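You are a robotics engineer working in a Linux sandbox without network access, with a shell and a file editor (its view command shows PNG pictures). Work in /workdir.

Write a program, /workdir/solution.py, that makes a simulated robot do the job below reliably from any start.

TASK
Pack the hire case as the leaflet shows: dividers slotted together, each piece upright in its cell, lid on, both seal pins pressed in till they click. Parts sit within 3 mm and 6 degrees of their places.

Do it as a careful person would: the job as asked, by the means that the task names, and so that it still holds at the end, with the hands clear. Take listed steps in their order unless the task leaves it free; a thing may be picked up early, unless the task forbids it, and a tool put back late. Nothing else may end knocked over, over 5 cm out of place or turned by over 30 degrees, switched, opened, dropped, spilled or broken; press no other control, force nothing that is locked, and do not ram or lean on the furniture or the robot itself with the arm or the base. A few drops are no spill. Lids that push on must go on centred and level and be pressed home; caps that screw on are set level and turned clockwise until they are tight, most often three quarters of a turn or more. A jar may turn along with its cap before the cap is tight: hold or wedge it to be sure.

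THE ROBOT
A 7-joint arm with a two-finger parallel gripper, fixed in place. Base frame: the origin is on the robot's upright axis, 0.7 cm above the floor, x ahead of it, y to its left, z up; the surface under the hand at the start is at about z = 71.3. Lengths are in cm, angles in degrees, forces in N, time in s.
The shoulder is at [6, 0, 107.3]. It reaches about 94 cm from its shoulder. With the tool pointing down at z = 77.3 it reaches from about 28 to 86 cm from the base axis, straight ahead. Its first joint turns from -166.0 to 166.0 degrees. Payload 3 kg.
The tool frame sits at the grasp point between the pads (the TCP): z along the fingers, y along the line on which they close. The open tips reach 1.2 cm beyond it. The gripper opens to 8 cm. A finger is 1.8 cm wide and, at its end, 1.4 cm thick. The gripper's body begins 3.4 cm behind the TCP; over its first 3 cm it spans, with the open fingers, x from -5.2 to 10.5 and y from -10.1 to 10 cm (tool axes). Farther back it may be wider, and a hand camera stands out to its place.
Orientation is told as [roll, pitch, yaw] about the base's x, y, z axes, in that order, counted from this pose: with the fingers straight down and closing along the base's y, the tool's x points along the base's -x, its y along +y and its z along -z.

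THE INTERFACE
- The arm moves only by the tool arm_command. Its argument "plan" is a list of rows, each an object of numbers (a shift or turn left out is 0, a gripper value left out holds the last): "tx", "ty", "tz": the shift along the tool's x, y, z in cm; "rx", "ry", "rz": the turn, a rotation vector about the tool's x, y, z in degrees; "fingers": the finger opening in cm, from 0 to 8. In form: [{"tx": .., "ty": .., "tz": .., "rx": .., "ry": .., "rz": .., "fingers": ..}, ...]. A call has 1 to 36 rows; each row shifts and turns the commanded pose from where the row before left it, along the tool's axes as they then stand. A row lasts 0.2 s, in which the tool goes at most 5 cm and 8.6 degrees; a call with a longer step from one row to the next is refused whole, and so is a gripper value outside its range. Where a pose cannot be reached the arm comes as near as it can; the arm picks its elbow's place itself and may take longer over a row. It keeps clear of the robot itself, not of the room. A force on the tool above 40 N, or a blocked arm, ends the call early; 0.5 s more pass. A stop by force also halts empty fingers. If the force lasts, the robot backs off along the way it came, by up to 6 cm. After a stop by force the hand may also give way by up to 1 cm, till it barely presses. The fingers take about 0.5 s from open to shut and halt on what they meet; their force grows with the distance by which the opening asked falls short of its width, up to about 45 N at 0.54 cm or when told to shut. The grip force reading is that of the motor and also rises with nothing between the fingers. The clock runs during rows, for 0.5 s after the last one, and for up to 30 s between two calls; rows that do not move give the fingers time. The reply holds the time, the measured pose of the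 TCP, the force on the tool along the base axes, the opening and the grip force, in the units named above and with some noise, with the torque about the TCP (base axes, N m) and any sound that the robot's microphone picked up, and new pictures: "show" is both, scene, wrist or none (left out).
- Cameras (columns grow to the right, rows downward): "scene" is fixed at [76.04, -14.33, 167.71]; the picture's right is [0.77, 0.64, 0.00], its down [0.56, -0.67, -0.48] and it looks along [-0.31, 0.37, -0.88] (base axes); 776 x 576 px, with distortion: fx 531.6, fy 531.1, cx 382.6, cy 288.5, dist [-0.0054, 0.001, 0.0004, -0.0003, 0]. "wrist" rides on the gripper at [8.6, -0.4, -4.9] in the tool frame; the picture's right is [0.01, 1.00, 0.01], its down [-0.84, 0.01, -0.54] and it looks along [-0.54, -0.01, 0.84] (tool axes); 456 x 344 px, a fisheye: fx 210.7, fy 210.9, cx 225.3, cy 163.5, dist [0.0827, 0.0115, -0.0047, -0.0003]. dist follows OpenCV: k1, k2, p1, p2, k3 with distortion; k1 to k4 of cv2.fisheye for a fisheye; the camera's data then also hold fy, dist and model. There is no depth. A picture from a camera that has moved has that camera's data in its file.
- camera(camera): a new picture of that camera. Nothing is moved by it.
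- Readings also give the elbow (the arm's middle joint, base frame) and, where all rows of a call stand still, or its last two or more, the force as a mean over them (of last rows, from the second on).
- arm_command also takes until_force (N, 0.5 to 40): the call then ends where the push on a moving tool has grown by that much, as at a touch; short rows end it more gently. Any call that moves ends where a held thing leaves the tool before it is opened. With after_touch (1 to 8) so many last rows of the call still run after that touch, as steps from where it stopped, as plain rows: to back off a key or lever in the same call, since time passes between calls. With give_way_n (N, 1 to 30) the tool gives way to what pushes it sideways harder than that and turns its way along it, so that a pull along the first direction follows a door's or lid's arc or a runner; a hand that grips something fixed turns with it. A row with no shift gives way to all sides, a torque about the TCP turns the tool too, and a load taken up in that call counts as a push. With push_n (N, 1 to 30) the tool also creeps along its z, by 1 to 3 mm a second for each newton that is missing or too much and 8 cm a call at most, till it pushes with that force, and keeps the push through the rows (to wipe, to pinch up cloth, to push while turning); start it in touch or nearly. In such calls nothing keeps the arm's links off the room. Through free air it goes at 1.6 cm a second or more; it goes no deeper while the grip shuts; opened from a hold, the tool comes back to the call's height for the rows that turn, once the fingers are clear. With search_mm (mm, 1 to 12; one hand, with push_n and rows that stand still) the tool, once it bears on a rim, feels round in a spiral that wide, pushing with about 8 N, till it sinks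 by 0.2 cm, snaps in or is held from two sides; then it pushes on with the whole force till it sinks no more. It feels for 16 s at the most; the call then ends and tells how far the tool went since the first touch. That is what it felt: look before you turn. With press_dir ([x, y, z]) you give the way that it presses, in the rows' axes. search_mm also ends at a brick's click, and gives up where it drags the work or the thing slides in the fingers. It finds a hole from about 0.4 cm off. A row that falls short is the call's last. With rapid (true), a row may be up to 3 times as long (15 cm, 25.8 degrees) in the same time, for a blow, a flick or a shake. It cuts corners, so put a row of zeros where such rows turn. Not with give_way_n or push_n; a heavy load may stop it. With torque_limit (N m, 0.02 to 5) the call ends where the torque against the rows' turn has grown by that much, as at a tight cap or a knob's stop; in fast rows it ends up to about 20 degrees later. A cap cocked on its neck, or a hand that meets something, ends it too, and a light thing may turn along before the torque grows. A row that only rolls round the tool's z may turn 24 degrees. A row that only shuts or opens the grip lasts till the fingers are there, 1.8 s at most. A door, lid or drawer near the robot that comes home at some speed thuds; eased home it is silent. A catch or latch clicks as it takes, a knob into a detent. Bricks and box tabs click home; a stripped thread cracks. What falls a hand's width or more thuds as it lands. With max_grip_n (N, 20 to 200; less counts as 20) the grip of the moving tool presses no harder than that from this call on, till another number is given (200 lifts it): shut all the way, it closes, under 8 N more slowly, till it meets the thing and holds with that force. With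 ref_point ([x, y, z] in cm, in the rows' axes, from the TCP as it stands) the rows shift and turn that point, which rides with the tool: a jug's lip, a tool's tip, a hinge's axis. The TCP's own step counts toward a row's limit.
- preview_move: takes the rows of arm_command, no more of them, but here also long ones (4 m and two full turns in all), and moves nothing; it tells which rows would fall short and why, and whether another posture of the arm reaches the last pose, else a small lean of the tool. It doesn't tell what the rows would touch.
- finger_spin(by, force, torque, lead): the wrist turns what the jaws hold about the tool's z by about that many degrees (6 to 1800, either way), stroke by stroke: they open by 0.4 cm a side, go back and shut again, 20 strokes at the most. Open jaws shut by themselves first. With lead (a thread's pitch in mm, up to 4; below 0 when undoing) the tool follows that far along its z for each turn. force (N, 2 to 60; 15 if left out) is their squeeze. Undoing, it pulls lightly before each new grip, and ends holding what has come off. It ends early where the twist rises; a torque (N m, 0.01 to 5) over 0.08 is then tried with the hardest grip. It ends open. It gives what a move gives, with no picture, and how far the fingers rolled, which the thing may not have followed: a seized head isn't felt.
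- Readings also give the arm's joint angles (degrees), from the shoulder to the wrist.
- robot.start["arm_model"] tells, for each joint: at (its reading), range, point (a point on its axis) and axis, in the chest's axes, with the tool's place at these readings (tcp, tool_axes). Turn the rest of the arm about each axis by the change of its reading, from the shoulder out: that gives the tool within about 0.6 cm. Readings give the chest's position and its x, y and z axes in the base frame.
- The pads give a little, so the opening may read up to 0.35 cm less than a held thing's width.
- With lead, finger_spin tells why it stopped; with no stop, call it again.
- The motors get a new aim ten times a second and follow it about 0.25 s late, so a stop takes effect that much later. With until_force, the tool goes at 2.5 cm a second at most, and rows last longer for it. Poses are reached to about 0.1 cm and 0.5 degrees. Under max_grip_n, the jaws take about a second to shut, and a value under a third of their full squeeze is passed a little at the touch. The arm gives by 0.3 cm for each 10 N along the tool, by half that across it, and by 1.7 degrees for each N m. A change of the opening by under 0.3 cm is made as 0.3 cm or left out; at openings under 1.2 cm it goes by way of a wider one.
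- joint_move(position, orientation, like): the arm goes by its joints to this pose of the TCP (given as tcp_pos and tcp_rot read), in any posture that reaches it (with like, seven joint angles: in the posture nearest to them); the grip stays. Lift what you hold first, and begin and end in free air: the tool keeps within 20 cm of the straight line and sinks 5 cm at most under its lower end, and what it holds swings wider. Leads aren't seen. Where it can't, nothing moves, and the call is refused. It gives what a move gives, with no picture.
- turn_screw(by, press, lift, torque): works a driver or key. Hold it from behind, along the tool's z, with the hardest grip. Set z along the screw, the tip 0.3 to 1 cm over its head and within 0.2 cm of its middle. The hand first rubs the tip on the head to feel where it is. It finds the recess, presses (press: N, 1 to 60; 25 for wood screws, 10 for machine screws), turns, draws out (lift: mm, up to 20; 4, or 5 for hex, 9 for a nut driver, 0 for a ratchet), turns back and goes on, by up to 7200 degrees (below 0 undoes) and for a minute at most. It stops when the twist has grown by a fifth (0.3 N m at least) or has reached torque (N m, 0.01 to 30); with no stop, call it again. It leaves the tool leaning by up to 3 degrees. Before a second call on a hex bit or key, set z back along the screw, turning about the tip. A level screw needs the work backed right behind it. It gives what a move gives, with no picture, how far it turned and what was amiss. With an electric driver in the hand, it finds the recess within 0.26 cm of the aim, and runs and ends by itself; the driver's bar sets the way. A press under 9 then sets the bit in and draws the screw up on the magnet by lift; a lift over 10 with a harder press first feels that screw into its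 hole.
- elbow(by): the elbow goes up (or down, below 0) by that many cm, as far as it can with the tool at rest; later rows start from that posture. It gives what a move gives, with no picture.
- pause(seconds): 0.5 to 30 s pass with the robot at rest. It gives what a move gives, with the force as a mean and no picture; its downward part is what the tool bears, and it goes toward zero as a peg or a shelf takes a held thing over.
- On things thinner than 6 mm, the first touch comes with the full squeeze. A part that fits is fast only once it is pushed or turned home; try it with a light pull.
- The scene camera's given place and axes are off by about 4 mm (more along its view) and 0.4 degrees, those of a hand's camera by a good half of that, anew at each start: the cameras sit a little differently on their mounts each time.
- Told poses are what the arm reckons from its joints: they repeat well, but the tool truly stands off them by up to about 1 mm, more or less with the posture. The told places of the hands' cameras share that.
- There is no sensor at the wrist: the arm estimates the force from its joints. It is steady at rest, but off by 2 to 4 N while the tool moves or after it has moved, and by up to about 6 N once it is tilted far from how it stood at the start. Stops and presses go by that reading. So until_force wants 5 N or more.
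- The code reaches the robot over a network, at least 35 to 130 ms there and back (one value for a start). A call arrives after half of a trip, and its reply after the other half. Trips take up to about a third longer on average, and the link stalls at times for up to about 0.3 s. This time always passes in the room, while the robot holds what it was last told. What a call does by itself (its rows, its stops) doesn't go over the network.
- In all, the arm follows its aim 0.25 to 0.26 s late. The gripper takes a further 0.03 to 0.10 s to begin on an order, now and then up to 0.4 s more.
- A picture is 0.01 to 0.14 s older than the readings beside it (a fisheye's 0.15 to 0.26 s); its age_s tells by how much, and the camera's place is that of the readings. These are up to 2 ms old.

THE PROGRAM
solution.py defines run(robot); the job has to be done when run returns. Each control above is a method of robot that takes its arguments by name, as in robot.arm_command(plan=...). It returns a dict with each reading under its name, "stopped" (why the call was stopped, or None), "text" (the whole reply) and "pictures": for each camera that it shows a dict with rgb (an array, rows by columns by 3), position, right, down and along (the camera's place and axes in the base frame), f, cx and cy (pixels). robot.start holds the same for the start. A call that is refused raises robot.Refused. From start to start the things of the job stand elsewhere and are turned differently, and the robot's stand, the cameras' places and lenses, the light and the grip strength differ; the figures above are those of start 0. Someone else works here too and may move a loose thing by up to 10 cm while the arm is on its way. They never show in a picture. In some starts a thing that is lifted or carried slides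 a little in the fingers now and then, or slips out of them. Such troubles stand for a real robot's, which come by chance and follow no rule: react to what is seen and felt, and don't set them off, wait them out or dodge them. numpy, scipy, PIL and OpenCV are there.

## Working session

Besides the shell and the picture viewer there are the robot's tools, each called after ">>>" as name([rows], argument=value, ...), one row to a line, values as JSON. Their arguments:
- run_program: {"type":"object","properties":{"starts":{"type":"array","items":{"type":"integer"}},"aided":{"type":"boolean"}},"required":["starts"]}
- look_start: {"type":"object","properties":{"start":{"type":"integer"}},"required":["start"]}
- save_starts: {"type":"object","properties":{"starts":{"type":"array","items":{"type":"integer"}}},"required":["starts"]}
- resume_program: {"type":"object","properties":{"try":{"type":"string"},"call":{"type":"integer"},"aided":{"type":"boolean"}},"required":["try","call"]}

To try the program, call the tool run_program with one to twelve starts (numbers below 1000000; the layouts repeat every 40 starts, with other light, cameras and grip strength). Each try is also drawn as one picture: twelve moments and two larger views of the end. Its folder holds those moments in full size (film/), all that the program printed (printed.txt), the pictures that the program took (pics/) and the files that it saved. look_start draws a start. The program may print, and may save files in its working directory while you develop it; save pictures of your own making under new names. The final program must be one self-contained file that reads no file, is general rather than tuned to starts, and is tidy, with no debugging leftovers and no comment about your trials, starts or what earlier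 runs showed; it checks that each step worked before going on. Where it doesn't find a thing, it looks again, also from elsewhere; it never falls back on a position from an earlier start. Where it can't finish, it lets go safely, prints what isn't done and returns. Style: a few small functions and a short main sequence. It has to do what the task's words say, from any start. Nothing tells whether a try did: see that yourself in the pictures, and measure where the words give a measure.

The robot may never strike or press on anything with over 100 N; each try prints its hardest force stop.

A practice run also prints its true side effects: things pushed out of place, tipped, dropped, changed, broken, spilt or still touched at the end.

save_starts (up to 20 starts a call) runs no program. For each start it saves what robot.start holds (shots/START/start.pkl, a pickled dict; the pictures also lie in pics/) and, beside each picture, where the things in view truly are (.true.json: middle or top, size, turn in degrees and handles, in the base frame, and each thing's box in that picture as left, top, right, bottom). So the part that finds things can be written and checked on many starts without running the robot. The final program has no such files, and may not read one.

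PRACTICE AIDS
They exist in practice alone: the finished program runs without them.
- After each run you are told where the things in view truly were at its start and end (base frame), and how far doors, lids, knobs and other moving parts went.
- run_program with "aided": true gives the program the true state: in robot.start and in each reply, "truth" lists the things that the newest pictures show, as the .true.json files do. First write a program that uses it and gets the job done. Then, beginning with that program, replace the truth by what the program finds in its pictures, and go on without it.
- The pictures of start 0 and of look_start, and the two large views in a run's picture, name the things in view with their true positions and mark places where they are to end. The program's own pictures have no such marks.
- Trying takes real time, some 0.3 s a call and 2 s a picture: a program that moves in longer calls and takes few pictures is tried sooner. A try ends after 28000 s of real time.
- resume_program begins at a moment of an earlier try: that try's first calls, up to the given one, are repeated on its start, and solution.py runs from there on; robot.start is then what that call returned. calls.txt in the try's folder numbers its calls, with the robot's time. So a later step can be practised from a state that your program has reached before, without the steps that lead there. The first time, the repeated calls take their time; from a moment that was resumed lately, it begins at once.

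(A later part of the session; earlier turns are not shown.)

```bash
cd /workdir && cat src/e_bench.py src/f_case.py
```

```text
# ---------------------------------------------------------------- keeping clear of things

TRAVEL_HEIGHT = 15.0
DETOUR = 20.0       # the cost of a grasp that only serves to move a thing to where it can be taken
STORE = np.array([-27.6, -9.9, 0.0])      # the middle of the dividers' clips, which are part of the mat
TUBES = np.vstack([ring(0.8, z, 12) + [x, -12.1, 0] for x in (-3.38, 3.38) for z in (0.6, 1.2, 1.8, 2.45)])     # so are these
FENCE = np.array([(side * x, y, z) for side, x, y, z in product((1, -1), range(57, 79, 3), range(-36, 45, 3), range(1, 20, 3))
                  if x == 57 or z == 19])       # keeps the hand off the furniture past the table's ends


@dataclass
class Grasp:
    frame: Pose         # the thing's pose
    grip: Pose          # the tool's pose in that frame
    width: float
    slack: float        # by how much the fingers open wider
    cost: float = 0.0
    thing: object = None

    @property
    def pose(self):
        return self.frame @ self.grip

    @property
    def opening(self):
        return self.width + self.slack


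def hand_boxes(opening):
    """The hand as boxes in the tool's frame, by their ranges in x, y and z; the fingers' come first."""
    inner = opening / 2
    finger = [(0.9, FINGER_THICKNESS, (-0.5, TIP)), (1.0, 1.8, (-1.2, -0.5)), (1.1, 2.3, (-2, -1.2)), (1.1, 2.7, (-3.7, -2))]
    boxes = [[(-half, half), sorted([side * inner, side * (inner + thick)]), zs]
             for half, thick, zs in finger for side in (-1, 1)]
    return np.array(boxes + [[(-2.2, 2.2), (-10.1, 10.1), (-5, -3.6)], [(-3.2, 3.2), (-10.1, 10.1), (-11, -5)],
                             [(-5.3, 11.4), (-2.5, 2.5), (-11, -5.1)], [(-5.5, 5.5), (-5.5, 5.5), (-28, -11)]])


def wrist_gap(pose, cloud, ground):
    """How far the wrist and the forearm's end beside it stay off the points and the ground, wherever the elbow is."""
    along, centres = pose.R[:, 2], []
    for aside in (-18, 18):
        forearm = turn((outward(pose.p) + aside) * Z) @ turn((105 - 1.1 * stretch(pose)) * Y) @ X
        axle = unit(np.cross(forearm, along))
        wrist = pose.p - WRIST_BEHIND * along - WRIST_ASIDE * np.cross(along, axle)
        centres += [wrist, wrist + 11.5 * axle]
    return min(norm(cloud - centre).min(initial=centre[2] - ground) - 5.5 for centre in centres)


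def gaps(pose, opening, cloud, ground):
    """How far each finger and the hand's body, which is given extra room, stay off the points and the ground."""
    boxes = hand_boxes(opening)
    points = pose.local(cloud[norm(cloud - pose([0, 0, -8])) < 23])
    out = np.abs(points[:, None] - boxes.mean(2)) - np.ptp(boxes, axis=2) / 2
    lowest = pose.p[2] + np.sum(np.min(boxes * pose.R[2, :, None], 2), 1)
    free = np.minimum(np.min(norm(out.clip(0)) + out.max(2).clip(None, 0), 0, initial=9.0), 4 * (lowest - ground))
    return np.array([free[:8:2].min(), free[1:8:2].min(), min(free[8:].min() - 0.3, wrist_gap(pose, cloud, ground))])


def block_cloud(x, y, z, rows=1.25):
    """Points on the sides and the top of a block that stands round the origin."""
    xs, ys = (np.linspace(-half, half, int(half / 0.3) + 2) for half in (x, y))
    top = grid(xs, ys, z)
    border = np.vstack([top[0], top[-1], top[:, 0], top[:, -1]])
    return np.vstack([top[::2, ::2].reshape(-1, 3)] + [border - drop * Z for drop in np.arange(0, z, rows)])


def cup_cloud(cup, scale):
    height = cup.kind.height
    rings = [ring(CUP_RADIUS, z, 24) for z in np.linspace(0.5, height, 5)] + [ring(1.0, height, 6)]
    return cup.pose(scale * np.vstack(rings))


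class Bench:
    """What is known of the things on the table, and the moves that keep clear of them."""

    def __init__(self, robot):
        self.arm = Arm(robot)
        self.scale = 1.0
        self.mat = self.case = self.leaflet = self.lid = None
        self.dividers, self.cups, self.pins = [], [], []        # the loose ones
        self.packed = set()                     # the kinds and cells of the cups in the case
        self.held = None                        # the grasp of what is in the hand
        self.tried = []                         # the places and tool poses chosen since the last part was packed
        self.last_trouble = "a part isn't seen in its place"

    @property
    def store(self):
        return self.mat @ Pose(self.scale * STORE)

    def obstacles(self, but=None):
        scale = self.scale
        parts = [self.store(scale * (block_cloud(0.5, 5.8, CLIP_HEIGHT) + x * X)) for x in (CLIP_X, -CLIP_X)]
        parts += [self.mat(FENCE), self.mat(scale * TUBES)]
        parts += [pin(solid) for pin in self.pins for solid in pin_solids(scale)]
        if self.case:
            parts += [self.case(scale * block_cloud(*size)) for size in (RIM, LEDGE, LUG)]
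        if self.lid:
            parts += [self.lid(scale * block_cloud(*size)) for size in (LID, HANDLE, (*LUG[:2], TAB_THICKNESS))]
        if self.leaflet:
            width, height = LEAFLET_SIZE
            parts += [self.leaflet(grid(np.arange(-1.5, width + 2) - width / 2, np.arange(height), 0.3).reshape(-1, 3))]
        parts += [d.pose(scale * block_cloud(d.length / 2, WALL / 2, DIVIDER_HEIGHT, 0.32 if d.fallen else 1.25))
                  for d in self.dividers if d is not but]
        cups = self.cups + [Cup(kind, self.at(x, y, FLOOR)) for kind, x, y in self.packed]
        return np.vstack(parts + [cup_cloud(cup, scale) for cup in cups if cup is not but])

    def ground(self, point, margin=0.0):
        return on_ground(point, self.mat, self.scale, margin)

    def at(self, x, y, z=0.0, yaw=0.0):
        """A pose that is given in the case's frame and in nominal lengths."""
        return self.case.nudged([*self.scale * np.array([x, y, z]), 0, 0, yaw])

    def route(self, pose, lowest=TRAVEL_HEIGHT):
        """The lowest way to the pose on which the hand stays clear."""
        cloud = self.obstacles()
        cloud = cloud[cloud[:, 2] > self.mat.p[2] + lowest - 7]
        for height in self.mat.p[2] + lowest + np.array([0, 5, 10, 16]):
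            poses = self.arm.route(pose, height)
            if all(gaps(step, 8, cloud, 0).min() > 1 for step in poses if step.p[2] > height - 0.1):
                break
        return poses

    def go(self, pose, fingers=None, lowest=TRAVEL_HEIGHT):
        self.arm.follow(self.route(pose, lowest), fingers)

    def look_from(self, pose, fingers=None):
        self.arm.follow(self.route(pose) + [pose] * 2, fingers, show="wrist")
        self.arm.trim()
        return self.arm.view()

    def look_at(self, target, distance, yaw=0, slant=4):
        """A view of the target, with the fingers out of the way; the yaw counts from the arm's heading."""
        cloud, fingers = self.obstacles(), None if self.held else 8
        if self.arm.is_wound_up() and not self.held:
            in_the_open = from_polar([outward(self.mat.p), 42, self.mat.p[2] + 35, 0, 0, 0])
            with suppress(Trouble):
                self.arm.follow(self.arm.route(in_the_open, self.mat.p[2] + 22))
            self.arm.unwind(in_the_open)
            print("  unwound", self.arm.reply["joint angles"])  #D
        for pose in self.arm.vantages(target, distance, yaw, slant):
            if strain(pose) < 1.2 and gaps(pose, 8, cloud, self.mat.p[2] + 7).min() > 2:
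                return self.look_from(pose, fingers)
        return self.look_from(within_reach(Pose(target + 28 * Z, hand(outward(target)))), fingers)

    def look_along(self, frame, distance, slant=4, period=360):
        """A view of a frame's origin with the camera facing along its x or, with a period of 180, against it."""
        middle = np.mean(YAW_RANGE)
        return self.look_at(frame.p, distance, wrap(frame.yaw - outward(frame.p) - middle, period) + middle, slant)

    def free_spots(self, cloud):
        """Level frames on the mat with room round them, turned every way, and how unhandy each is."""
        for spot in self.mat(self.scale * grid(np.arange(-28, 37, 4), np.arange(-11, 12, 3.6))).reshape(-1, 3):
            room = norm(flat(cloud - spot)).min()
            for yaw in range(0, 360 * (room > 4), 30):
                yield Pose(spot, turn(yaw * Z) @ self.mat.R), 10 / room + abs(norm(flat(spot - SHOULDER)) - 48) / 15

    def choose(self, grasps, room, least=0.05, but=None):
        """The cheapest grasp in reach with the least gap round the hand; less than room counts against it."""
        def effort(grasp):
            pose = grasp.pose
            earlier = [old for place, old in self.tried if norm(place - grasp.frame.p) < 1]
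            repeats = sum(norm(pose.p - old.p) + 3 * np.abs(pose.R - old.R).max() < 1 for old in earlier)
            return grasp.cost + strain(pose) + 6 * len(earlier) + 4 * repeats ** 2

        cloud, rated = self.obstacles(but), []
        for cost, grasp in sorted(((effort(grasp), grasp) for grasp in grasps), key=lambda pair: pair[0]):
            if cost == np.inf or len(rated) >= 12 and cost > rated[11][0]:
                break
            tips = grasp.pose([[0, side * (grasp.opening + FINGER_THICKNESS) / 2, TIP] for side in (1, -1)])
            free = gaps(grasp.pose, grasp.opening, cloud, max(self.ground(tip, 1.3)[2] for tip in tips))
            if free[:2].min() > least and free[2] > 0.05:
                cost += 3 * np.sum(np.maximum(1 - free / room, 0) ** 2)
                rated = sorted(rated + [(cost, grasp)], key=lambda pair: pair[0])
        for _, grasp in rated[:12]:
            if self.arm.can_follow(self.route(grasp.pose)):
                self.tried.append((grasp.frame.p, grasp.pose))
                return grasp
        raise NoRoom("the hand has no room")

    def above(self, pose, height=TRAVEL_HEIGHT):
        return within_reach(pose.shifted((self.mat.p[2] + height - pose.p[2]) * Z))

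    def lower(self, pose):
        """Feels its way down to the pose, making up for the arm's lag on the last stretch."""
        arm = self.arm
        if not arm.feel(pose.shifted(2 * Z)):
            return False
        return arm.feel(pose.shifted(0.7 * flat(arm.aim.p - arm.pose.p)), step=0.3)

    def reach(self, pose):
        if not self.lower(pose) and self.arm.pose.p[2] > pose.p[2] + 0.35:
            raise Trouble("something is in the hand's way")

    def skim(self, depth):
        """Goes deeper, but stays just clear of what the fingertips meet."""
        if depth > 0 and self.arm.sink(depth):
            self.arm.shift(0.17 * Z)

    def take(self, grasp):
        """Goes down on a thing from above and closes on it."""
        arm = self.arm
        self.reach(grasp.pose)
        self.held = grasp
        arm.close_on(grasp.width)
        if not self.holding() or arm.opening > 1.1 * grasp.width + 0.15:
            raise Trouble("the fingers missed")
        error = grasp.pose.inverse() @ arm.pose
        kept = Pose(error.p * [1, 0, 1], turn(turn_vector(error.R) * Y))    # the pads square up the rest
        self.held = replace(grasp, grip=grasp.grip @ kept)

    def draw_in(self, size):
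        """Brings a thing that was taken at the mat's edge in over the mat, as far as there is room, and rights it."""
        frame, cloud = self.held.frame, self.obstacles()
        if not -1.8 < past_mat(frame.p, self.mat, self.scale) < 4.5:
            return
        axes = turn(swing(frame.R[:, 2], Z) * (lean(frame) < 45)) @ frame.R
        steps = [step for step in grid(*[np.arange(-6, 7)] * 2, MAT_THICKNESS).reshape(-1, 3)
                 if all(norm(flat(cloud - frame.p - share * step)).min() > size + 0.4 for share in (0.4, 0.7, 1))]
        costs = [max(past_mat(frame.p + step, self.mat, self.scale) + 2.2, 0) + norm(step) / 5 for step in steps]
        with suppress(NoRoom):
            self.held = self.choose([replace(self.held, frame=Pose(frame.p + step, axes), cost=cost)
                                     for step, cost in zip(steps, costs)], 1.0)
            print("  drawn in", self.case.R.T @ (self.held.frame.p - frame.p))  #D
            self.arm.feel(self.arm.aim.shifted(1.4 * Z))
            self.arm.feel(self.held.pose.shifted(0.8 * Z))

    def lift(self):
        """Raises what was taken, but lets go of it where it is caught on something."""
        if not self.arm.feel(within_reach(self.arm.aim.shifted(3 * Z)), 8):
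            self.release(self.held.slack)
            raise Trouble("a part is caught")

    def holding(self):
        return self.arm.opening > squeeze(self.held.width) + 0.1 and "left the tool" not in self.arm.reply["text"]

    def load(self):
        """The pose of the thing in the hand."""
        return self.arm.pose @ self.held.grip.inverse()

    def set_down(self, place, gap=0.4, force=6):
        """Lowers the thing in the hand until it rests. Returns how far over its place that is."""
        if self.lower((place @ self.held.grip).shifted(gap * Z)):
            self.arm.sink(gap + 0.8, force, 0.15)
        print("  down", place.local(self.load().p), turn_vector(place.R.T @ self.load().R), self.arm.opening)  #D
        return self.load().p[2] - place.p[2]

    def seat(self, place, gap, tolerance):
        """Lowers the thing in the hand into a close fit, trying a little to each side. Returns whether it went in."""
        for aside in (0 * X, 0.2 * X, -0.2 * X, 0.2 * Y, -0.2 * Y):
            if self.set_down(place @ Pose(aside), gap, 12) < tolerance:
                return True
            self.arm.shift(1.5 * Z)
        return False

    def release(self, slack=1.2):
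        width, self.held = max(self.held.width, self.arm.opening), None
        self.arm.grip(width + min(slack, 0.4), width + slack)
        self.arm.shift(3 * Z)

    def let_go(self):
        """Puts what is still in the hand down at its grasp's frame, and raises the hand."""
        if self.held and self.holding() and norm(self.arm.pose.p - self.held.pose.p) > 0.5:
            self.go(self.above(self.held.pose, 12))
            self.set_down(self.held.frame, 1.2)
        if self.held:
            self.release(self.held.slack)
        self.go(self.above(self.arm.aim, max(TRAVEL_HEIGHT, self.arm.aim.p[2] - self.mat.p[2])))

    def put_aside(self, then):
        """Sets the thing in the hand down on a free spot with room for one of the next grasps, whose frame tells its attitude."""
        def hindrance(pose):
            return min(strain(pose), 10) + 10 * (gaps(pose, held.opening, cloud, self.mat.p[2])[2] < 0.1)

        held, cloud = replace(self.held, slack=1.6), self.obstacles()
        places = [(spot @ then[0].frame, cost) for spot, cost in self.free_spots(cloud)]
        places = [(at, cost + hindrance(at @ held.grip)) for at, cost in places]
        place = self.choose([replace(grasp, frame=at, cost=grasp.cost + cost) for at, cost in places for grasp in then], 2).frame
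        self.tried.pop()
        turns = {by: Pose(place.p, turn(by * Z) @ place.R) for by in range(-180, 180, 15)}
        self.held = self.choose([replace(held, frame=at, cost=abs(by) / 15) for by, at in turns.items()], 0.1, -1)
        print("  aside", self.case.local(self.held.frame.p), polar(self.held.pose).round())  #D
        place = self.held.frame
        self.lift()
        self.let_go()
        return place

    def press(self, spot, proud, force):
        """Presses a thing that stands proud down to the spot with shut fingers. Returns what is left, and any sound."""
        arm = self.arm
        home = min((spot @ Pose(TIP * Z, hand(yaw)) for yaw in (0, 180)), key=strain)
        self.go(home.shifted((proud + 4) * Z), fingers=0)
        self.lower(home.shifted((proud + 0.6) * Z))
        arm.sink(proud + 2, force, 0.15)
        left, sound = arm.pose.p[2] - home.p[2], str(arm.reply.get("heard"))
        print("  pressed", home.local(arm.pose.p), sound)  #D
        arm.shift(4 * Z)
        return left, sound

    def track_case(self, views):
        """Updates the case's pose; where the views don't show it at its place, looks for it from higher up."""
        model = case_model(self.scale)
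        fit = refine(views, self.case, model, (0.3, 0.3, 0, 0, 0, 1), (5, 3, 2))
        if norm(fit.pose.p - self.case.p) > 0.12 or fit.support < 0.6: print("  track", self.case.local(fit.pose.p), round(fit.pose.yaw - self.case.yaw, 2), round(fit.support, 2))  #D
        if fit.support < 0.55:
            views = [self.look_at(self.case.p, 36), self.look_at(self.case.p, 28, 90)]
            fit = best_fit(views, [self.case, spot_case(views, self.case)], model, (1, 1, 0, 0, 0, 3), (8, 5, 3, 2))
            print("  track again", self.case.local(fit.pose.p), round(fit.pose.yaw - self.case.yaw, 2), round(fit.support, 2))  #D
        if fit.support < 0.4:
            raise Trouble("the case isn't to be seen")
        self.case = fit.pose


# ---------------------------------------------------------------- step 1: the case

MOUNT_DOUBT = (0.2, 0.2, 0.3, 0.3, 0.3, 0.3)


def locate_mat(bench):
    """Finds the mat in the scene camera's picture or, failing that, in views from the hand."""
    arm = bench.arm
    scene = View(arm.robot.camera(camera="scene")["pictures"]["scene"])
    views = [scene]
    for azimuth in (60, 20, -20, -60):
        bench.mat = spot_mat(views, ROUGH_WORK_HEIGHT)
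        if bench.mat:
            return scene
        high = from_polar([azimuth, 50, ROUGH_WORK_HEIGHT + 40, 0, 0, 0])
        arm.follow(arm.route(high, high.p[2]) + [high] * 2, show="wrist")
        views.append(arm.view())
    raise Trouble("the mat isn't to be seen")


def fit_case(views, near):
    """The case's pose and scale, or None. A good fit also sets the hand camera's mount right."""
    for rise in (0, 1.5, -1.5):
        guess = spot_case(views, near.shifted(rise * Z))
        fit = refine(views, guess, case_model(1), (1, 1, 2, 0, 0, 3, 0.04, *MOUNT_DOUBT), (8, 8, 5, 3, 2))
        print("case", fit.pose.p, fit.growth, fit.support, views[0].mount)  #D
        if fit.support > 0.6:
            return fit
        views[0].mount[:] = 0
    return None


def measure_case(bench):
    """Measures the case from all sides, and the mat and the leaflet with it. Returns the views of the case."""
    scene = locate_mat(bench)
    for aside in (0, -20, 10):
        views = [bench.look_at(bench.mat.p, 40, aside, 12)]
        bench.mat = spot_mat([scene, *views], ROUGH_WORK_HEIGHT) or bench.mat
        rough = spot_case(views, bench.mat)
        behind = [scene, *views] + [bench.look_at(bench.mat([12 * side, 26, 8]), 40, 25 * side, 40) for side in (1, -1)]
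        bench.leaflet = find_leaflet(behind, bench.mat)
        for distance, yaw, slant in ((27, -90, 5), (24, 0, 20), (27, 90, 5), (24, 170, 20)):
            views.append(bench.look_at(rough([0, 0, 4]), distance, yaw + aside, slant))
        if fit := fit_case(views, rough):
            bench.case, bench.scale = fit.pose, fit.growth
            bench.mat = fit_mat(views, bench.mat.shifted((fit.pose.p - bench.mat.p) * Z), bench.scale)
            bench.leaflet = find_leaflet(behind, bench.mat)
            return views + [bench.look_at(fit.pose([13 * side, 0, 4]), 15, -90 * side) for side in (-1, 1)]
    raise Trouble("the case isn't to be seen")


def feel_floor(bench):
    """Touches the case's floor. Returns how much higher it is than it looked."""
    arm = bench.arm
    bench.go(Pose(bench.case([0, 0, 8]), hand(outward(bench.case.p))), fingers=0)
    if arm.sink(5.5, step=0.5) or not arm.sink(2.5, step=0.12):
        raise Trouble("the case's floor isn't where it seemed to be")
    rise = arm.pose.p[2] - TIP - FLOOR - bench.case.p[2]
    print("floor", rise, arm.reply["ft_force"])  #D
    arm.shift(7 * Z, 1.5)
    return rise


def study_table(bench):
    """Finds everything on the table, and sets the measures right by a touch once nothing can roll off."""
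    views = measure_case(bench)
    survey_table(bench)
    secure_pins(bench)
    rise = feel_floor(bench) * Z
    fit = refine(views, bench.case.shifted(rise), case_model(bench.scale), (0.3, 0.3, 0, 0, 0, 1, 0.01, *MOUNT_DOUBT), (3, 2, 2))
    bench.case, bench.mat, bench.scale = fit.pose, bench.mat.shifted(rise), bench.scale * fit.growth
    print("case", bench.case.p, bench.scale, fit.support, bench.arm.mount, "mat", bench.case.local(bench.mat.p), "leaflet", bench.case.local(bench.leaflet.p))  #D
    _pk.dump((bench.case.p, bench.case.R, bench.scale, bench.arm.mount), open("cal.pkl", "wb")); _pk.dump((bench.mat.p, bench.mat.R, bench.leaflet.p, bench.leaflet.R), open("cal2.pkl", "wb"))  #D
```

```bash
cd /workdir && cat src/g_dividers.py src/h_cups.py
```

```text
# ---------------------------------------------------------------- step 2: the dividers

DIVIDER_PLACES = [(LONG, 0, 3, 0), (LONG, 0, -3, 0), (SHORT, 0, 0, 90), (SHORT, -6, 0, 90), (SHORT, 6, 0, 90)]
PINCH_FROM_END, SCOOP_FROM_END = 2.25, 0.9
PARKING = np.array([0, -5.5, LID[2]])       # where a divider is stood on the lid


def across(pose, divider):
    return abs(pose.local(divider.pose.p)[1])


def survey_lid(bench):
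    """Finds the lid. Returns views of it and the dividers that stand on it."""
    scale, area = bench.scale, bench.store.nudged([0, 18, 0, 0, 0, 90])
    bench.lid = find_lid([bench.look_along(area @ Pose(x * X), 28) for x in (0, -11)], area, scale).pose
    views = [bench.look_along(bench.lid @ Pose(y * Y), 26, period=180) for y in (7, -7)]
    for view in views:
        view.blot(view.clear, bench.lid(scale * handle_solid()))
    top = bench.lid @ Pose(scale * LID[2] * Z)
    return views, list(find_dividers(views, top, (-15, 15), (-10, 10), scale, (0,)))


def survey_store(bench):
    """Finds the lid and the loose dividers. One that is hidden by a fallen one is kept while its board shows."""
    scale, store = bench.scale, bench.store
    lid_views, fresh = survey_lid(bench)
    views = [bench.look_along(store.nudged([0, y, 0, 0, 0, 90]), 23) for y in (3, -5, -12)]
    kept = [d for d in bench.dividers if not d.fallen and shows_board(views, d, scale)]
    fresh += find_dividers(views, store, (-26, 20), (-17, 17), scale, (0, CLIP_HEIGHT))
    bench.dividers = fresh + [old for old in kept if all(across(old.pose, new) > 1.3 for new in fresh)]
    for _ in range(3):
        spot = spot_fallen(lid_views + views, store, bench.dividers, scale)
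        if not spot:
            break
        close = [bench.look_along(spot.nudged([x, 0, 0, 0, 0, yaw]), distance, slant)
                 for x, yaw, distance, slant in ((0, 90, 19, 4), (-6, 0, 21, 35), (6, 180, 21, 35))]
        others = [d for d in bench.dividers if d.fallen or across(spot, d) > 2.5 or any(across(d.pose, old) < 0.4 for old in kept)]
        fallen = fit_fallen(lid_views + views + close, spot, others, scale)
        print("  fallen", fallen.length, bench.case.local(fallen.pose.p), round(lean(fallen.pose)), shows_board(close, fallen, scale))  #D
        if not shows_board(close, replace(fallen, length=0.8 * fallen.length), scale):
            break
        bench.dividers = others + [fallen]
    if not any(divider.fallen for divider in bench.dividers):
        bench.dividers = fresh
    print("store", bench.case.local(bench.lid.p), [(d.length, *bench.case.local(d.pose.p).round(1).tolist()) for d in bench.dividers], len(fresh))  #D


def shove_cost(bench, frame, x, limit):
    """What it takes to push a divider so far that it can be grasped at x; best away from the case."""
    beyond = abs(x) - limit
    return (beyond > 0.01) * (DETOUR + beyond / 2 + 2 * (x * frame.R[:, 0] @ bench.mat.R[:, 0] > 0))


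def pinches(bench, divider):
    """Grasps of the top edge: best near the middle, worst where the fingers can't follow it into the case."""
    scale, end = bench.scale, bench.scale * divider.length / 2
    for x in np.r_[0, np.arange(end - PINCH_FROM_END + 4.2, 0.5, -0.3)]:
        inside = min(x, end - PINCH_FROM_END)
        at_slot = abs(wrap(inside - end, scale * CELL) - scale * WALL) < 1.5
        hindered = at_slot and divider.length == SHORT
        height = scale * DIVIDER_HEIGHT + TIP - (1.2 if hindered else 1.8)
        for side, yaw, slack in product((1, -1), (0, 180), (1.3, 0.7, 0.45)):
            cost = inside / 8 + 2 * hindered + at_slot + 0.3 / slack + 2 * shove_cost(bench, divider.pose, side * x, inside)
            yield Grasp(divider.pose, Pose(np.array([side * x, 0, height]), hand(yaw, 3)), WALL, slack, cost, divider)


def scoops(bench, divider):
    """Grasps from above that take in both long edges of a fallen divider, in a level frame on its lower one."""
    height, limit = bench.scale * DIVIDER_HEIGHT, bench.scale * divider.length / 2 - SCOOP_FROM_END
    pose = divider.pose.nudged([0, 0, height, 180, 0, 0]) if lean(divider.pose) > 90 else divider.pose
    pose = pose.nudged([0, 0, 0, 0, 0, 180 * (pose.R[2, 1] > 0)])
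    rise, span = height * pose.R[2, 2], -height * pose.R[2, 1]
    frame = pose.nudged([0, 0, 0, heading([rise, span]), 0, 0])
    others = frame.local(bench.obstacles(but=divider))
    taken_in = others[(np.abs(others[:, 1] - span / 2) < span / 2 + 0.7) & (others[:, 2] > 0.4), 0]
    for x, side, yaw, slack in product(np.arange(limit + 12, 0, -0.3), (1, -1), (0, 180), (1.4, 0.7)):
        low, high = (frame.local(bench.ground(frame([side * x, y, 0]), 1.1))[2] for y in (-1.3, span + 1.3))
        grip = Pose(np.array([side * x, span / 2, max(low, 0) + TIP + 0.3]), hand(yaw))
        cost = 8 + min(x, limit) / 5 + 0.5 / slack + shove_cost(bench, frame, side * x, limit)
        if np.all(np.abs(taken_in - side * x) > FINGER_WIDTH / 2 + 0.3) and high - max(low, 0) < 0.2:
            yield Grasp(frame, grip, span + WALL * rise / height, slack, cost, divider)


def shove_divider(bench, grasp, distance):
    """Pushes a divider along its length towards a grasp, so that its end stands out from its neighbours."""
    arm, divider, scale = bench.arm, grasp.thing, bench.scale
    pose = divider.pose.nudged([0, 0, 0, 0, 0, 180 * (divider.pose.local(grasp.pose.p)[0] < 0)])
    x, way, pushes = distance - scale * divider.length / 2 - FINGER_THICKNESS, towards(pose.yaw), []
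    for share, y, yaw in product(np.arange(0.2, 1, 0.15), (0, 0.5, -0.5), (90, 270)):
        spot = pose([x, 0, share * DIVIDER_HEIGHT])
        grip = Pose(y * Y + max(0.6, bench.ground(spot)[2] - spot[2] + TIP + 0.3) * Z, hand(yaw))
        pushes.append(Grasp(Pose(spot, turn(pose.yaw * Z)), grip, 0, 0, abs(share - 0.5 - pose.R[2, 2] / 4) + abs(y)))
    push = bench.choose(pushes, 0.3, -0.2, but=divider)
    start = push.pose.shifted(-(distance + 1.4) * way)
    bench.go(bench.above(start, 10), fingers=0)
    if bench.lower(start):
        bench.dividers.remove(divider)
        bench.skim(push.grip.p[2] - 0.6)
        arm.feel(arm.aim.shifted((distance + 1.4) * way), 8, 0.3)
        print("  shoved", round(distance, 1), pose.local(arm.pose.p) - x * X, arm.reply["ft_force"])  #D
        arm.shift(-0.8 * way, 0.3)
    arm.shift(5 * Z)


def lid_moves(bench, dividers):
    """Grasps of the lid, where it leaves no room for a finger beside one of the dividers."""
    if any(0 < outside(*bench.lid.local(d.pose.p)[:2], bench.scale * LID) < 2.2 for d in dividers if not d.fallen):
        yield from (replace(grasp, cost=grasp.cost + 1.5 * DETOUR) for grasp in lid_grasps(bench.lid, bench.scale))


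def slide_lid(bench, grasp):
    """Slides the lid a finger's thickness away from the dividers."""
    bench.go(bench.above(grasp.pose, 11), fingers=grasp.opening)
    bench.take(grasp)
    bench.arm.feel(bench.arm.aim.shifted(FINGER_THICKNESS * bench.mat.R[:, 1] + 0.15 * Z), 8, 0.3)
    bench.release(grasp.slack)


def rest_on_lid(bench, place):
    """Gives the divider in the hand a place on the lid, with either end of the lid as the x axis."""
    frames = [bench.lid.nudged([0, 0, 0, 0, 0, yaw]) @ place for yaw in (0, 180)]
    bench.held = bench.choose([replace(bench.held, frame=frame, slack=1.4) for frame in frames], 0.1, -1)


def tip_off_handle(bench, side):
    """Nudges the lower edge of a divider that lies on the lid's handle off it, and pushes that edge in until it stands."""
    arm, scale = bench.arm, bench.scale
    astride = min((bench.lid @ Pose((scale * LID[2] + TIP + 0.5) * Z, hand(yaw)) for yaw in (0, 180)), key=strain)
    opening, nudge = scale * DIVIDER_HEIGHT + 0.2, 1.15
    bench.go(astride.shifted(5 * Z), fingers=6.5)
    bench.reach(astride)
    arm.sink(1.0)
    arm.shift(0.75 * Z)
    arm.grip(*np.linspace(6, opening, 5))
    arm.shift(nudge * side, 0.15)
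    arm.shift((scale * HANDLE[1] + WALL + 0.1 - opening / 2 - nudge) * side + 0.6 * Z, 0.1)
    arm.shift(0.8 * side, 0.1)
    arm.shift(5 * Z)


def scoop(bench, grasp):
    """Closes the fingers towards the lower edge of a fallen divider, which rights it if it is steep."""
    arm, way = bench.arm, -grasp.frame.R[:, 1]
    bench.go(bench.above(grasp.pose, 12), fingers=grasp.opening)
    bench.reach(grasp.pose)
    bench.skim(0.8 * (grasp.width - 2.7))
    at_rest = arm.force
    for opening in np.r_[np.arange(grasp.width, 0.8, -0.5), 0.5]:
        arm.grip(opening)
        print("    scoop", opening, arm.opening, arm.force - at_rest)  #D
        if norm(arm.force - at_rest) > 7:
            arm.grip(opening + 0.6, opening + 1.2)
            raise Trouble("a divider is caught")
        if arm.opening > opening + 0.2:
            break
        arm.shift(0.25 * way * (opening > 0.8))


def raise_divider(bench, grasp):
    """Takes a fallen divider to the lid: upright, or by its edges to lean it against the handle."""
    arm, divider, scale = bench.arm, grasp.thing, bench.scale
    scoop(bench, grasp)
    by_edges, up = arm.opening > 1, divider.pose.R[:, 2] @ grasp.frame.R
    width = arm.opening + 0.3 if by_edges else WALL
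    arm.close_on(width)
    frame = Pose(divider.pose(scale * DIVIDER_HEIGHT / 2 * Z), grasp.frame.R) if by_edges else grasp.frame
    bench.held = replace(grasp, frame=frame, grip=Pose(frame.local(arm.pose.p) * [1, 0, 1], grasp.grip.R), width=width)
    if not bench.holding():
        raise Trouble("the fingers missed")
    bench.dividers.remove(divider)
    if by_edges:
        rest_on_lid(bench, Pose(scale * (HANDLE[2] + WALL) * Z))
    else:
        rest_on_lid(bench, Pose(scale * PARKING, turn(-25 * (up[2] < 0) * X)))       # upside down, it is to fall flat
    bench.lift()
    side = -np.sign(up[1]) * bench.held.frame.R[:, 1]
    bench.let_go()
    if by_edges:
        tip_off_handle(bench, side)


def pinch_divider(bench, grasp):
    """Picks up a standing divider after a close look."""
    divider = grasp.thing
    targets = [grasp.frame([0, 0, DIVIDER_HEIGHT]) - aside * facing_away(grasp.frame).R[:, 1] for aside in (7, 2)]
    views = [bench.look_at(target, 19, polar(grasp.pose)[3], 0) for target in targets]
    fit = refine(views, grasp.frame, divider_model(divider.length, bench.scale), (0.15, 0.2, 0, 0, 0, 1), (3, 2))
    print("divider", divider.length, "grasp", grasp.grip.p, grasp.opening, "relook", grasp.frame.local(fit.pose.p), round(fit.support, 2))  #D
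    divider.pose = fit.pose
    if fit.support < 0.55 or norm(fit.pose.p - grasp.frame.p) > 0.3:
        raise Trouble("the divider has moved")
    grasp.frame = fit.pose
    bench.go(grasp.pose.shifted(5.5 * Z), fingers=grasp.opening)
    bench.take(grasp)
    bench.dividers.remove(divider)
    with suppress(NoRoom):
        rest_on_lid(bench, Pose(bench.scale * PARKING))
    bench.lift()


def take_divider(bench, length):
    """Gets a divider of this length into the hand, first making room or righting one where that is needed."""
    if not bench.cups:
        survey_table(bench)
    for _ in range(10):
        survey_store(bench)
        dividers = [divider for divider in bench.dividers if divider.length == length or divider.fallen]
        if not dividers:
            raise Trouble("no such divider is to be seen")
        grasp = bench.choose(chain(lid_moves(bench, dividers), *((scoops if d.fallen else pinches)(bench, d) for d in dividers)), 0.6)
        if not (divider := grasp.thing):
            slide_lid(bench, grasp)
            continue
        beyond = abs(grasp.grip.p[0]) - bench.scale * divider.length / 2 + (SCOOP_FROM_END if divider.fallen else PINCH_FROM_END)
        if divider.fallen or beyond > 0.01: print("  plan", divider.fallen, grasp.grip.p, round(grasp.width, 2), grasp.slack, round(beyond, 1))  #D
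        if beyond > 0.01:
            shove_divider(bench, grasp, min(beyond + 1.2, 4.2))
        elif divider.fallen:
            raise_divider(bench, grasp)
        else:
            return pinch_divider(bench, grasp)
    raise Trouble("no divider can be made to stand ready")


def way_in(place, length, scale):
    """A divider's poses on its way past the rim: one corner dips in, moves up to the wall, and the other follows."""
    corner, rim = scale * length / 2, scale * (RIM[2] - FLOOR)
    steps = ((-0.3, 0.8, 4), (-0.3, -0.5, 4), (0.15, -0.5, 2.5), (0.25, -0.5, 0), (0.05, -0.9, 0))
    return [place.nudged([corner + x, 0, rim + z, 0, tilt, 0]) @ Pose(-corner * X) for x, z, tilt in steps]


def insert_divider(bench, length, x, y, yaw):
    """Lowers the divider in the hand into the case. Returns whether it came to rest with its slots engaged."""
    arm, grip = bench.arm, bench.held.grip
    yaw = min((yaw, yaw + 180), key=lambda angle: strain(bench.at(x, y, FLOOR, angle) @ grip))
    bench.track_case([bench.look_from(Pose(bench.case([0, 0, 17]), bench.at(x, y, 0, yaw).R @ grip.R))])
    place = bench.at(x, y, FLOOR, yaw)
    first, *others = [pose @ grip for pose in way_in(place, length, bench.scale)]
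    bench.go(first.shifted(3 * Z))
    bench.lower(first)
    lag = (arm.aim.p - first.p) @ place.R[:, 1] * place.R[:, 1]
    for pose in others:
        arm.feel(pose.shifted(lag), 6, 0.25)
        if arm.reply["stopped"]: print("  caught", place.local(bench.load().p))  #D
    for along in (0.1, -0.2, 0.3, -0.4, 0.2):
        arm.sink(RIM[2])
        print("  down", place.local(bench.load().p), turn_vector(place.R.T @ bench.load().R), arm.opening)  #D
        if place.local(bench.load().p)[2] < 1.5:
            return True
        arm.shift(0.5 * Z + along * place.R[:, 0], 0.25)
    return False


def bring_divider(bench, length, x, y, yaw):
    take_divider(bench, length)
    if not any(insert_divider(bench, length, x, y, yaw) for _ in range(2)):
        raise Trouble("the divider doesn't go in")
    bench.release()


def divider_is_in(bench, length, x, y, yaw):
    """Looks at a divider's place from above and from the side, and presses it down where it stands proud."""
    model = divider_model(length, bench.scale)
    for _ in range(4):
        top = bench.at(x, y, FLOOR + DIVIDER_HEIGHT, yaw)
        views = [bench.look_along(top.nudged([0, 0, 0, 0, 0, 90]), 19, slant, 180) for slant in (3, 32)]
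        bench.track_case(views)
        place = bench.at(x, y, FLOOR, yaw)
        guesses = [place.nudged([0, 0, z, 0, tilt * z, 0]) for z in (0, 0.5, 1, 1.6) for tilt in (0, 5, -5)][2:]
        fit = best_fit(views, guesses, model, (0.2, 0.2, 0.5, 0, 3, 1), (5, 3, 2))
        print("  seen", place.local(fit.pose.p), turn_vector(place.R.T @ fit.pose.R), round(fit.support, 2))  #D
        if fit.support < 0.6:
            return False
        proud, along = max((place.local(fit.pose(along * X))[2], along) for along in (CELL, -CELL))
        if proud < 0.2:
            return True
        bench.press(top.nudged([along * (lean(fit.pose) > 1.5), 0, 0, 0, 0, 0]), proud, 15)
    raise Trouble("the divider doesn't go home")


def pack_dividers(bench):
    for place in DIVIDER_PLACES:
        persist(bench, bring_divider, divider_is_in, *place)


# ---------------------------------------------------------------- step 3: the pieces

CUP_PLACES = ([(VOTIVE, x, 0) for x in (-9, -3, 3, 9)] + [(SHOT, x, y) for y in (6, -6) for x in (-3, 3)]
              + [(POT, x, y) for y in (6, -6) for x in (-9, 9)])
TABLE_SPOTS = ((-30, -15), (-8, -17), (14, -17), (36, -17), (36, 6), (16, 8), (-8, 8))


def examine_cup(bench, hint):
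    """The cup that close views make of a doubtful one, or None. A lying one is looked at from both ends as well."""
    kind, scale, middle = hint.kind, bench.scale, bench.ground(hint.pose([0, 0, 3]))
    views = [bench.look_at(middle + 2 * Z, 21, yaw, 25) for yaw in (-60, 45, 150)]
    lain = islice(cup_hints(views, middle + grid(*[np.arange(-3, 3, 0.3)] * 2), kind, LYING, scale), 1)
    cups = [fit_standing(views, kind, Pose(middle), bench.mat, scale)] + [fit_lying(views, kind, c.pose, scale) for c in lain]
    if kind is SHOT:
        fit = refine(views, reverse(cups[0].pose, kind, scale), cup_model(kind, scale), (0.3, 0.3), (3, 2))
        cups.append(Cup(kind, fit.pose, fit.support - 0.03))
    print("  examined", kind.name, bench.case.local(middle)[:2], round(lean(hint.pose)), round(hint.support, 2), [(round(lean(c.pose)), round(wrap(heading(c.pose.R[:, 2]) - bench.case.yaw)), round(float(c.support), 2)) for c in cups])  #D
    cup = max(cups, key=lambda cup: cup.support)
    if on_its_side(cup.pose) and cup.support > 0.36:
        ends = [Pose(cup.pose([0, 0, 3]), turn((heading(cup.pose.R[:, 2]) + yaw) * Z)) for yaw in (0, 180)]
        cup = fit_lying(views + [bench.look_along(end, 21, 42) for end in ends], kind, cup.pose, scale)
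        print("  ends", bench.case.local(cup.pose.p), round(lean(cup.pose)), round(wrap(heading(cup.pose.R[:, 2]) - bench.case.yaw)), round(float(cup.support), 2))  #D
    return cup if cup.support > (0.42 if lean(cup.pose) > 45 else 0.32) else None


def survey_cups(bench):
    """Finds the loose cups: the plain ones first and, while some of a kind are missing, doubtful and lying ones."""
    scale = bench.scale
    views = [bench.look_at(bench.at(x, y).p, 27) for x, y in TABLE_SPOTS]
    spots = bench.case(grid(np.arange(-40, 54, 0.45), np.arange(-29, 26, 0.45), -0.2))
    standing, bench.cups = find_cups(views, spots, bench.mat, scale), []
    for kind in KINDS:
        missing = 4 - sum(packed is kind for packed, _, _ in bench.packed)
        hints = chain([cup for cup in standing if cup.kind is kind], islice(cup_hints(views, spots, kind, LYING, scale), 12))
        while missing and (cup := next(hints, None)):
            loose = outside(*bench.case.local(cup.pose([0, 0, 3]))[:2], scale * RIM) > 1
            if loose and all(apart(cup.pose, other.pose) > 3.8 for other in bench.cups):
                plain = cup.support > 0.4 and lean(cup.pose) < 45
                if plain or (cup := examine_cup(bench, cup)):
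                    bench.cups.append(cup)
                    missing -= 1
    print("cups", [(c.kind.name[:2], *bench.case.local(c.pose.p)[:2].round(1).tolist(), round(lean(c.pose)), round(float(c.support), 2)) for c in bench.cups])  #D


def survey_table(bench):
    survey_cups(bench)
    survey_pins(bench, 2)


def side_grip(x, z, yaw, pitch):
    """The tool's pose in the frame of a round thing on its side; at yaw 0 the pitch leans the hand towards +z."""
    return Pose(np.array([x, 0, z]), lying(X, 0).R.T @ hand(yaw, pitch))


def standing_grasps(cup, scale):
    """Grasps of the part that stands out of the case. A leaning hand reaches farther, most when it stays short."""
    lowest = scale * (RIM[2] - FLOOR) + 0.25
    for pitch, short in [(pitch, 0) for pitch in (0, 15, -15, 28, -28, 40)] + [(44, 0.4), (48, 0.8), (54, 1.3)]:
        height = lowest + TIP * np.cos(np.radians(pitch)) + FINGER_WIDTH / 2 * np.sin(np.radians(abs(pitch)))
        for yaw, slack in product(range(0, 360, 15), (2.6, 1.0)):
            grip = Pose((height - short / 2) * Z + short * towards(yaw), hand(yaw, pitch))
            yield Grasp(cup.pose, grip, 2 * scale * CUP_RADIUS, slack, abs(pitch) / 12 + 3 * short + DETOUR * (short > 1), cup)


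def lying_grasps(cup, scale, in_the_open):
    """Grasps of a lying cup. A hand that leans far over its mouth can stand it up; any other can only move it."""
    righting = [(0, 52, 6), (180, -30, 6.5), (180, -20, 7.5)] * int(in_the_open)
    moving = [(yaw, pitch, DETOUR + abs(pitch) / 20) for yaw, pitch in product((0, 180), (0, 20, -15, 40, 55))]
    for (yaw, pitch, cost), slack in product(righting + moving, (2.6, 1.0)):
        grip = side_grip(0.2, scale * cup.kind.height - 1.8, yaw, pitch)
        yield Grasp(cup.pose, grip, 2 * scale * (CUP_RADIUS - 0.1), slack, cost, cup)


def laying_grasps(cup, scale):
    """Grasps of a cup that is upside down, by which it can be laid on its side."""
    for yaw, slack in product(range(0, 360, 15), (2.6, 1.0)):
        frame = cup.pose.nudged([0, 0, 0, 0, 0, yaw])
        yield Grasp(frame, side_grip(0.2, 2.0, 0, -30), 2 * scale * (CUP_RADIUS - 0.1), slack, DETOUR, cup)


def cup_grasps(bench, cup):
    """Which end of a lying cup is its foot is sure only where nothing hides that end."""
    if not on_its_side(cup.pose):
        return (standing_grasps if lean(cup.pose) < 90 else laying_grasps)(cup, bench.scale)
    cloud = bench.obstacles(but=cup)
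    return lying_grasps(cup, bench.scale, norm(cloud - cup.pose([0, 0, -1.5]) - 2 * Z).min() > 2)


def choose_cup(bench, kind):
    """The handiest grasp of a cup of this kind or, where there is no room for any, of the nearest other cup."""
    if not any(cup.kind is kind for cup in bench.cups):
        survey_table(bench)
    wanted = [cup for cup in bench.cups if cup.kind is kind]
    if not wanted:
        raise Trouble(f"no {kind.name} is to be seen")
    with suppress(NoRoom):
        return bench.choose([grasp for cup in wanted for grasp in cup_grasps(bench, cup)], 1.2)
    others = {cup: min(apart(cup.pose, one.pose) for one in wanted) for cup in bench.cups if cup not in wanted}
    return bench.choose([replace(grasp, cost=grasp.cost + distance / 2) for cup, distance in others.items() if distance < 16
                         for grasp in cup_grasps(bench, cup)], 1.2)


def pick_cup(bench, grasp):
    """Closes on a cup after a look whether it is still there."""
    kind = grasp.thing.kind
    view = bench.look_from(bench.above(grasp.pose, 13), fingers=grasp.opening)
    level = (0, 0.3, 0.3) if on_its_side(grasp.frame) else (0.3, 0.3)
    fit = refine([view], grasp.frame, cup_model(kind, bench.scale), level, (5, 3, 2))
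    print(kind.name, bench.case.local(grasp.frame.p), round(lean(grasp.frame)), "grasp", polar(grasp.pose)[[1, 3, 4, 5]].round(), grasp.slack, "relook", (fit.pose.p - grasp.frame.p)[:2], round(fit.support, 2))  #D
    if fit.support < 0.25 or norm(fit.pose.p - grasp.frame.p) > 0.6:
        raise Trouble(f"the {kind.name} has moved")
    bench.take(replace(grasp, frame=fit.pose))
    bench.cups.remove(grasp.thing)
    bench.draw_in(kind.height if on_its_side(grasp.frame) else CUP_RADIUS)


def take_cup(bench, kind):
    """Gets a cup of this kind into the hand, first standing it up or clearing the way where that is needed."""
    for _ in range(8):
        grasp = choose_cup(bench, kind)
        pick_cup(bench, grasp)
        upright, detour = lean(grasp.frame) < 45, grasp.cost >= DETOUR
        if grasp.thing.kind is kind and upright and not detour:
            return bench.lift()
        attitude = LYING[0] if detour and not upright else STANDING[0]
        place = bench.put_aside(list(islice(cup_grasps(bench, replace(grasp.thing, pose=attitude)), 0, 6, 2)))
        cup = examine_cup(bench, replace(grasp.thing, pose=place))
        bench.cups = bench.cups + [cup] if cup else []
    raise Trouble(f"no {kind.name} can be made to stand ready")


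def diagonal(bench, grasp, foot):
    """The grasp, moved to a cup in a cell and turned so that the fingers come between its neighbours."""
    across = heading(grasp.grip.R[:, 1]) - bench.case.yaw
    frames = [Pose(foot + 0.5 * Z, turn((yaw - across) * Z)) for yaw in (45, 135, 225, 315)]
    best = bench.choose([replace(grasp, frame=frame, slack=1.2) for frame in frames], 1.0, -0.4)
    return replace(best, frame=Pose(foot, best.frame.R))


def bring_cup(bench, kind, x, y):
    take_cup(bench, kind)
    put = diagonal(bench, bench.held, bench.at(x, y, FLOOR).p)
    bench.go(bench.above(put.pose, 13), lowest=13)
    if bench.set_down(put.frame) > 2:
        raise Trouble(f"the {kind.name} doesn't go into its cell")
    bench.release()


def cup_is_in(bench, kind, x, y):
    """Looks into a cell and centres the cup that stands there."""
    for tolerance in (0.14, 0.16, 0.19, 0.23, 0.28):
        view = bench.look_at(bench.at(x, y, kind.height).p, 14, polar(bench.arm.aim)[3], 0)
        bench.track_case([view])
        cell = bench.at(x, y, FLOOR)
        guesses = [cell] + [cell.shifted(0.45 * towards(yaw)) for yaw in range(0, 360, 60)]
        fit = best_fit([view], guesses, mouth_model(kind, bench.scale), (0.3, 0.3), (4, 3, 2))
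        print("  seen", cell.local(fit.pose.p)[:2], round(fit.support, 2))  #D
        if fit.support < 0.58:
            return False
        bench.packed.add((kind, x, y))
        if norm(fit.pose.p - cell.p) < tolerance:
            return True
        grasp = diagonal(bench, next(cup_grasps(bench, Cup(kind, fit.pose))), fit.pose.p)
        bench.go(grasp.pose.shifted(4 * Z), fingers=grasp.opening)
        bench.take(grasp)
        bench.set_down(Pose(cell.p, grasp.frame.R))
        bench.release()
    raise Trouble(f"the {kind.name} doesn't stay in the middle of its cell")


def pack_cups(bench):
    survey_cups(bench)
    for place in CUP_PLACES:
        persist(bench, bring_cup, cup_is_in, *place)
```

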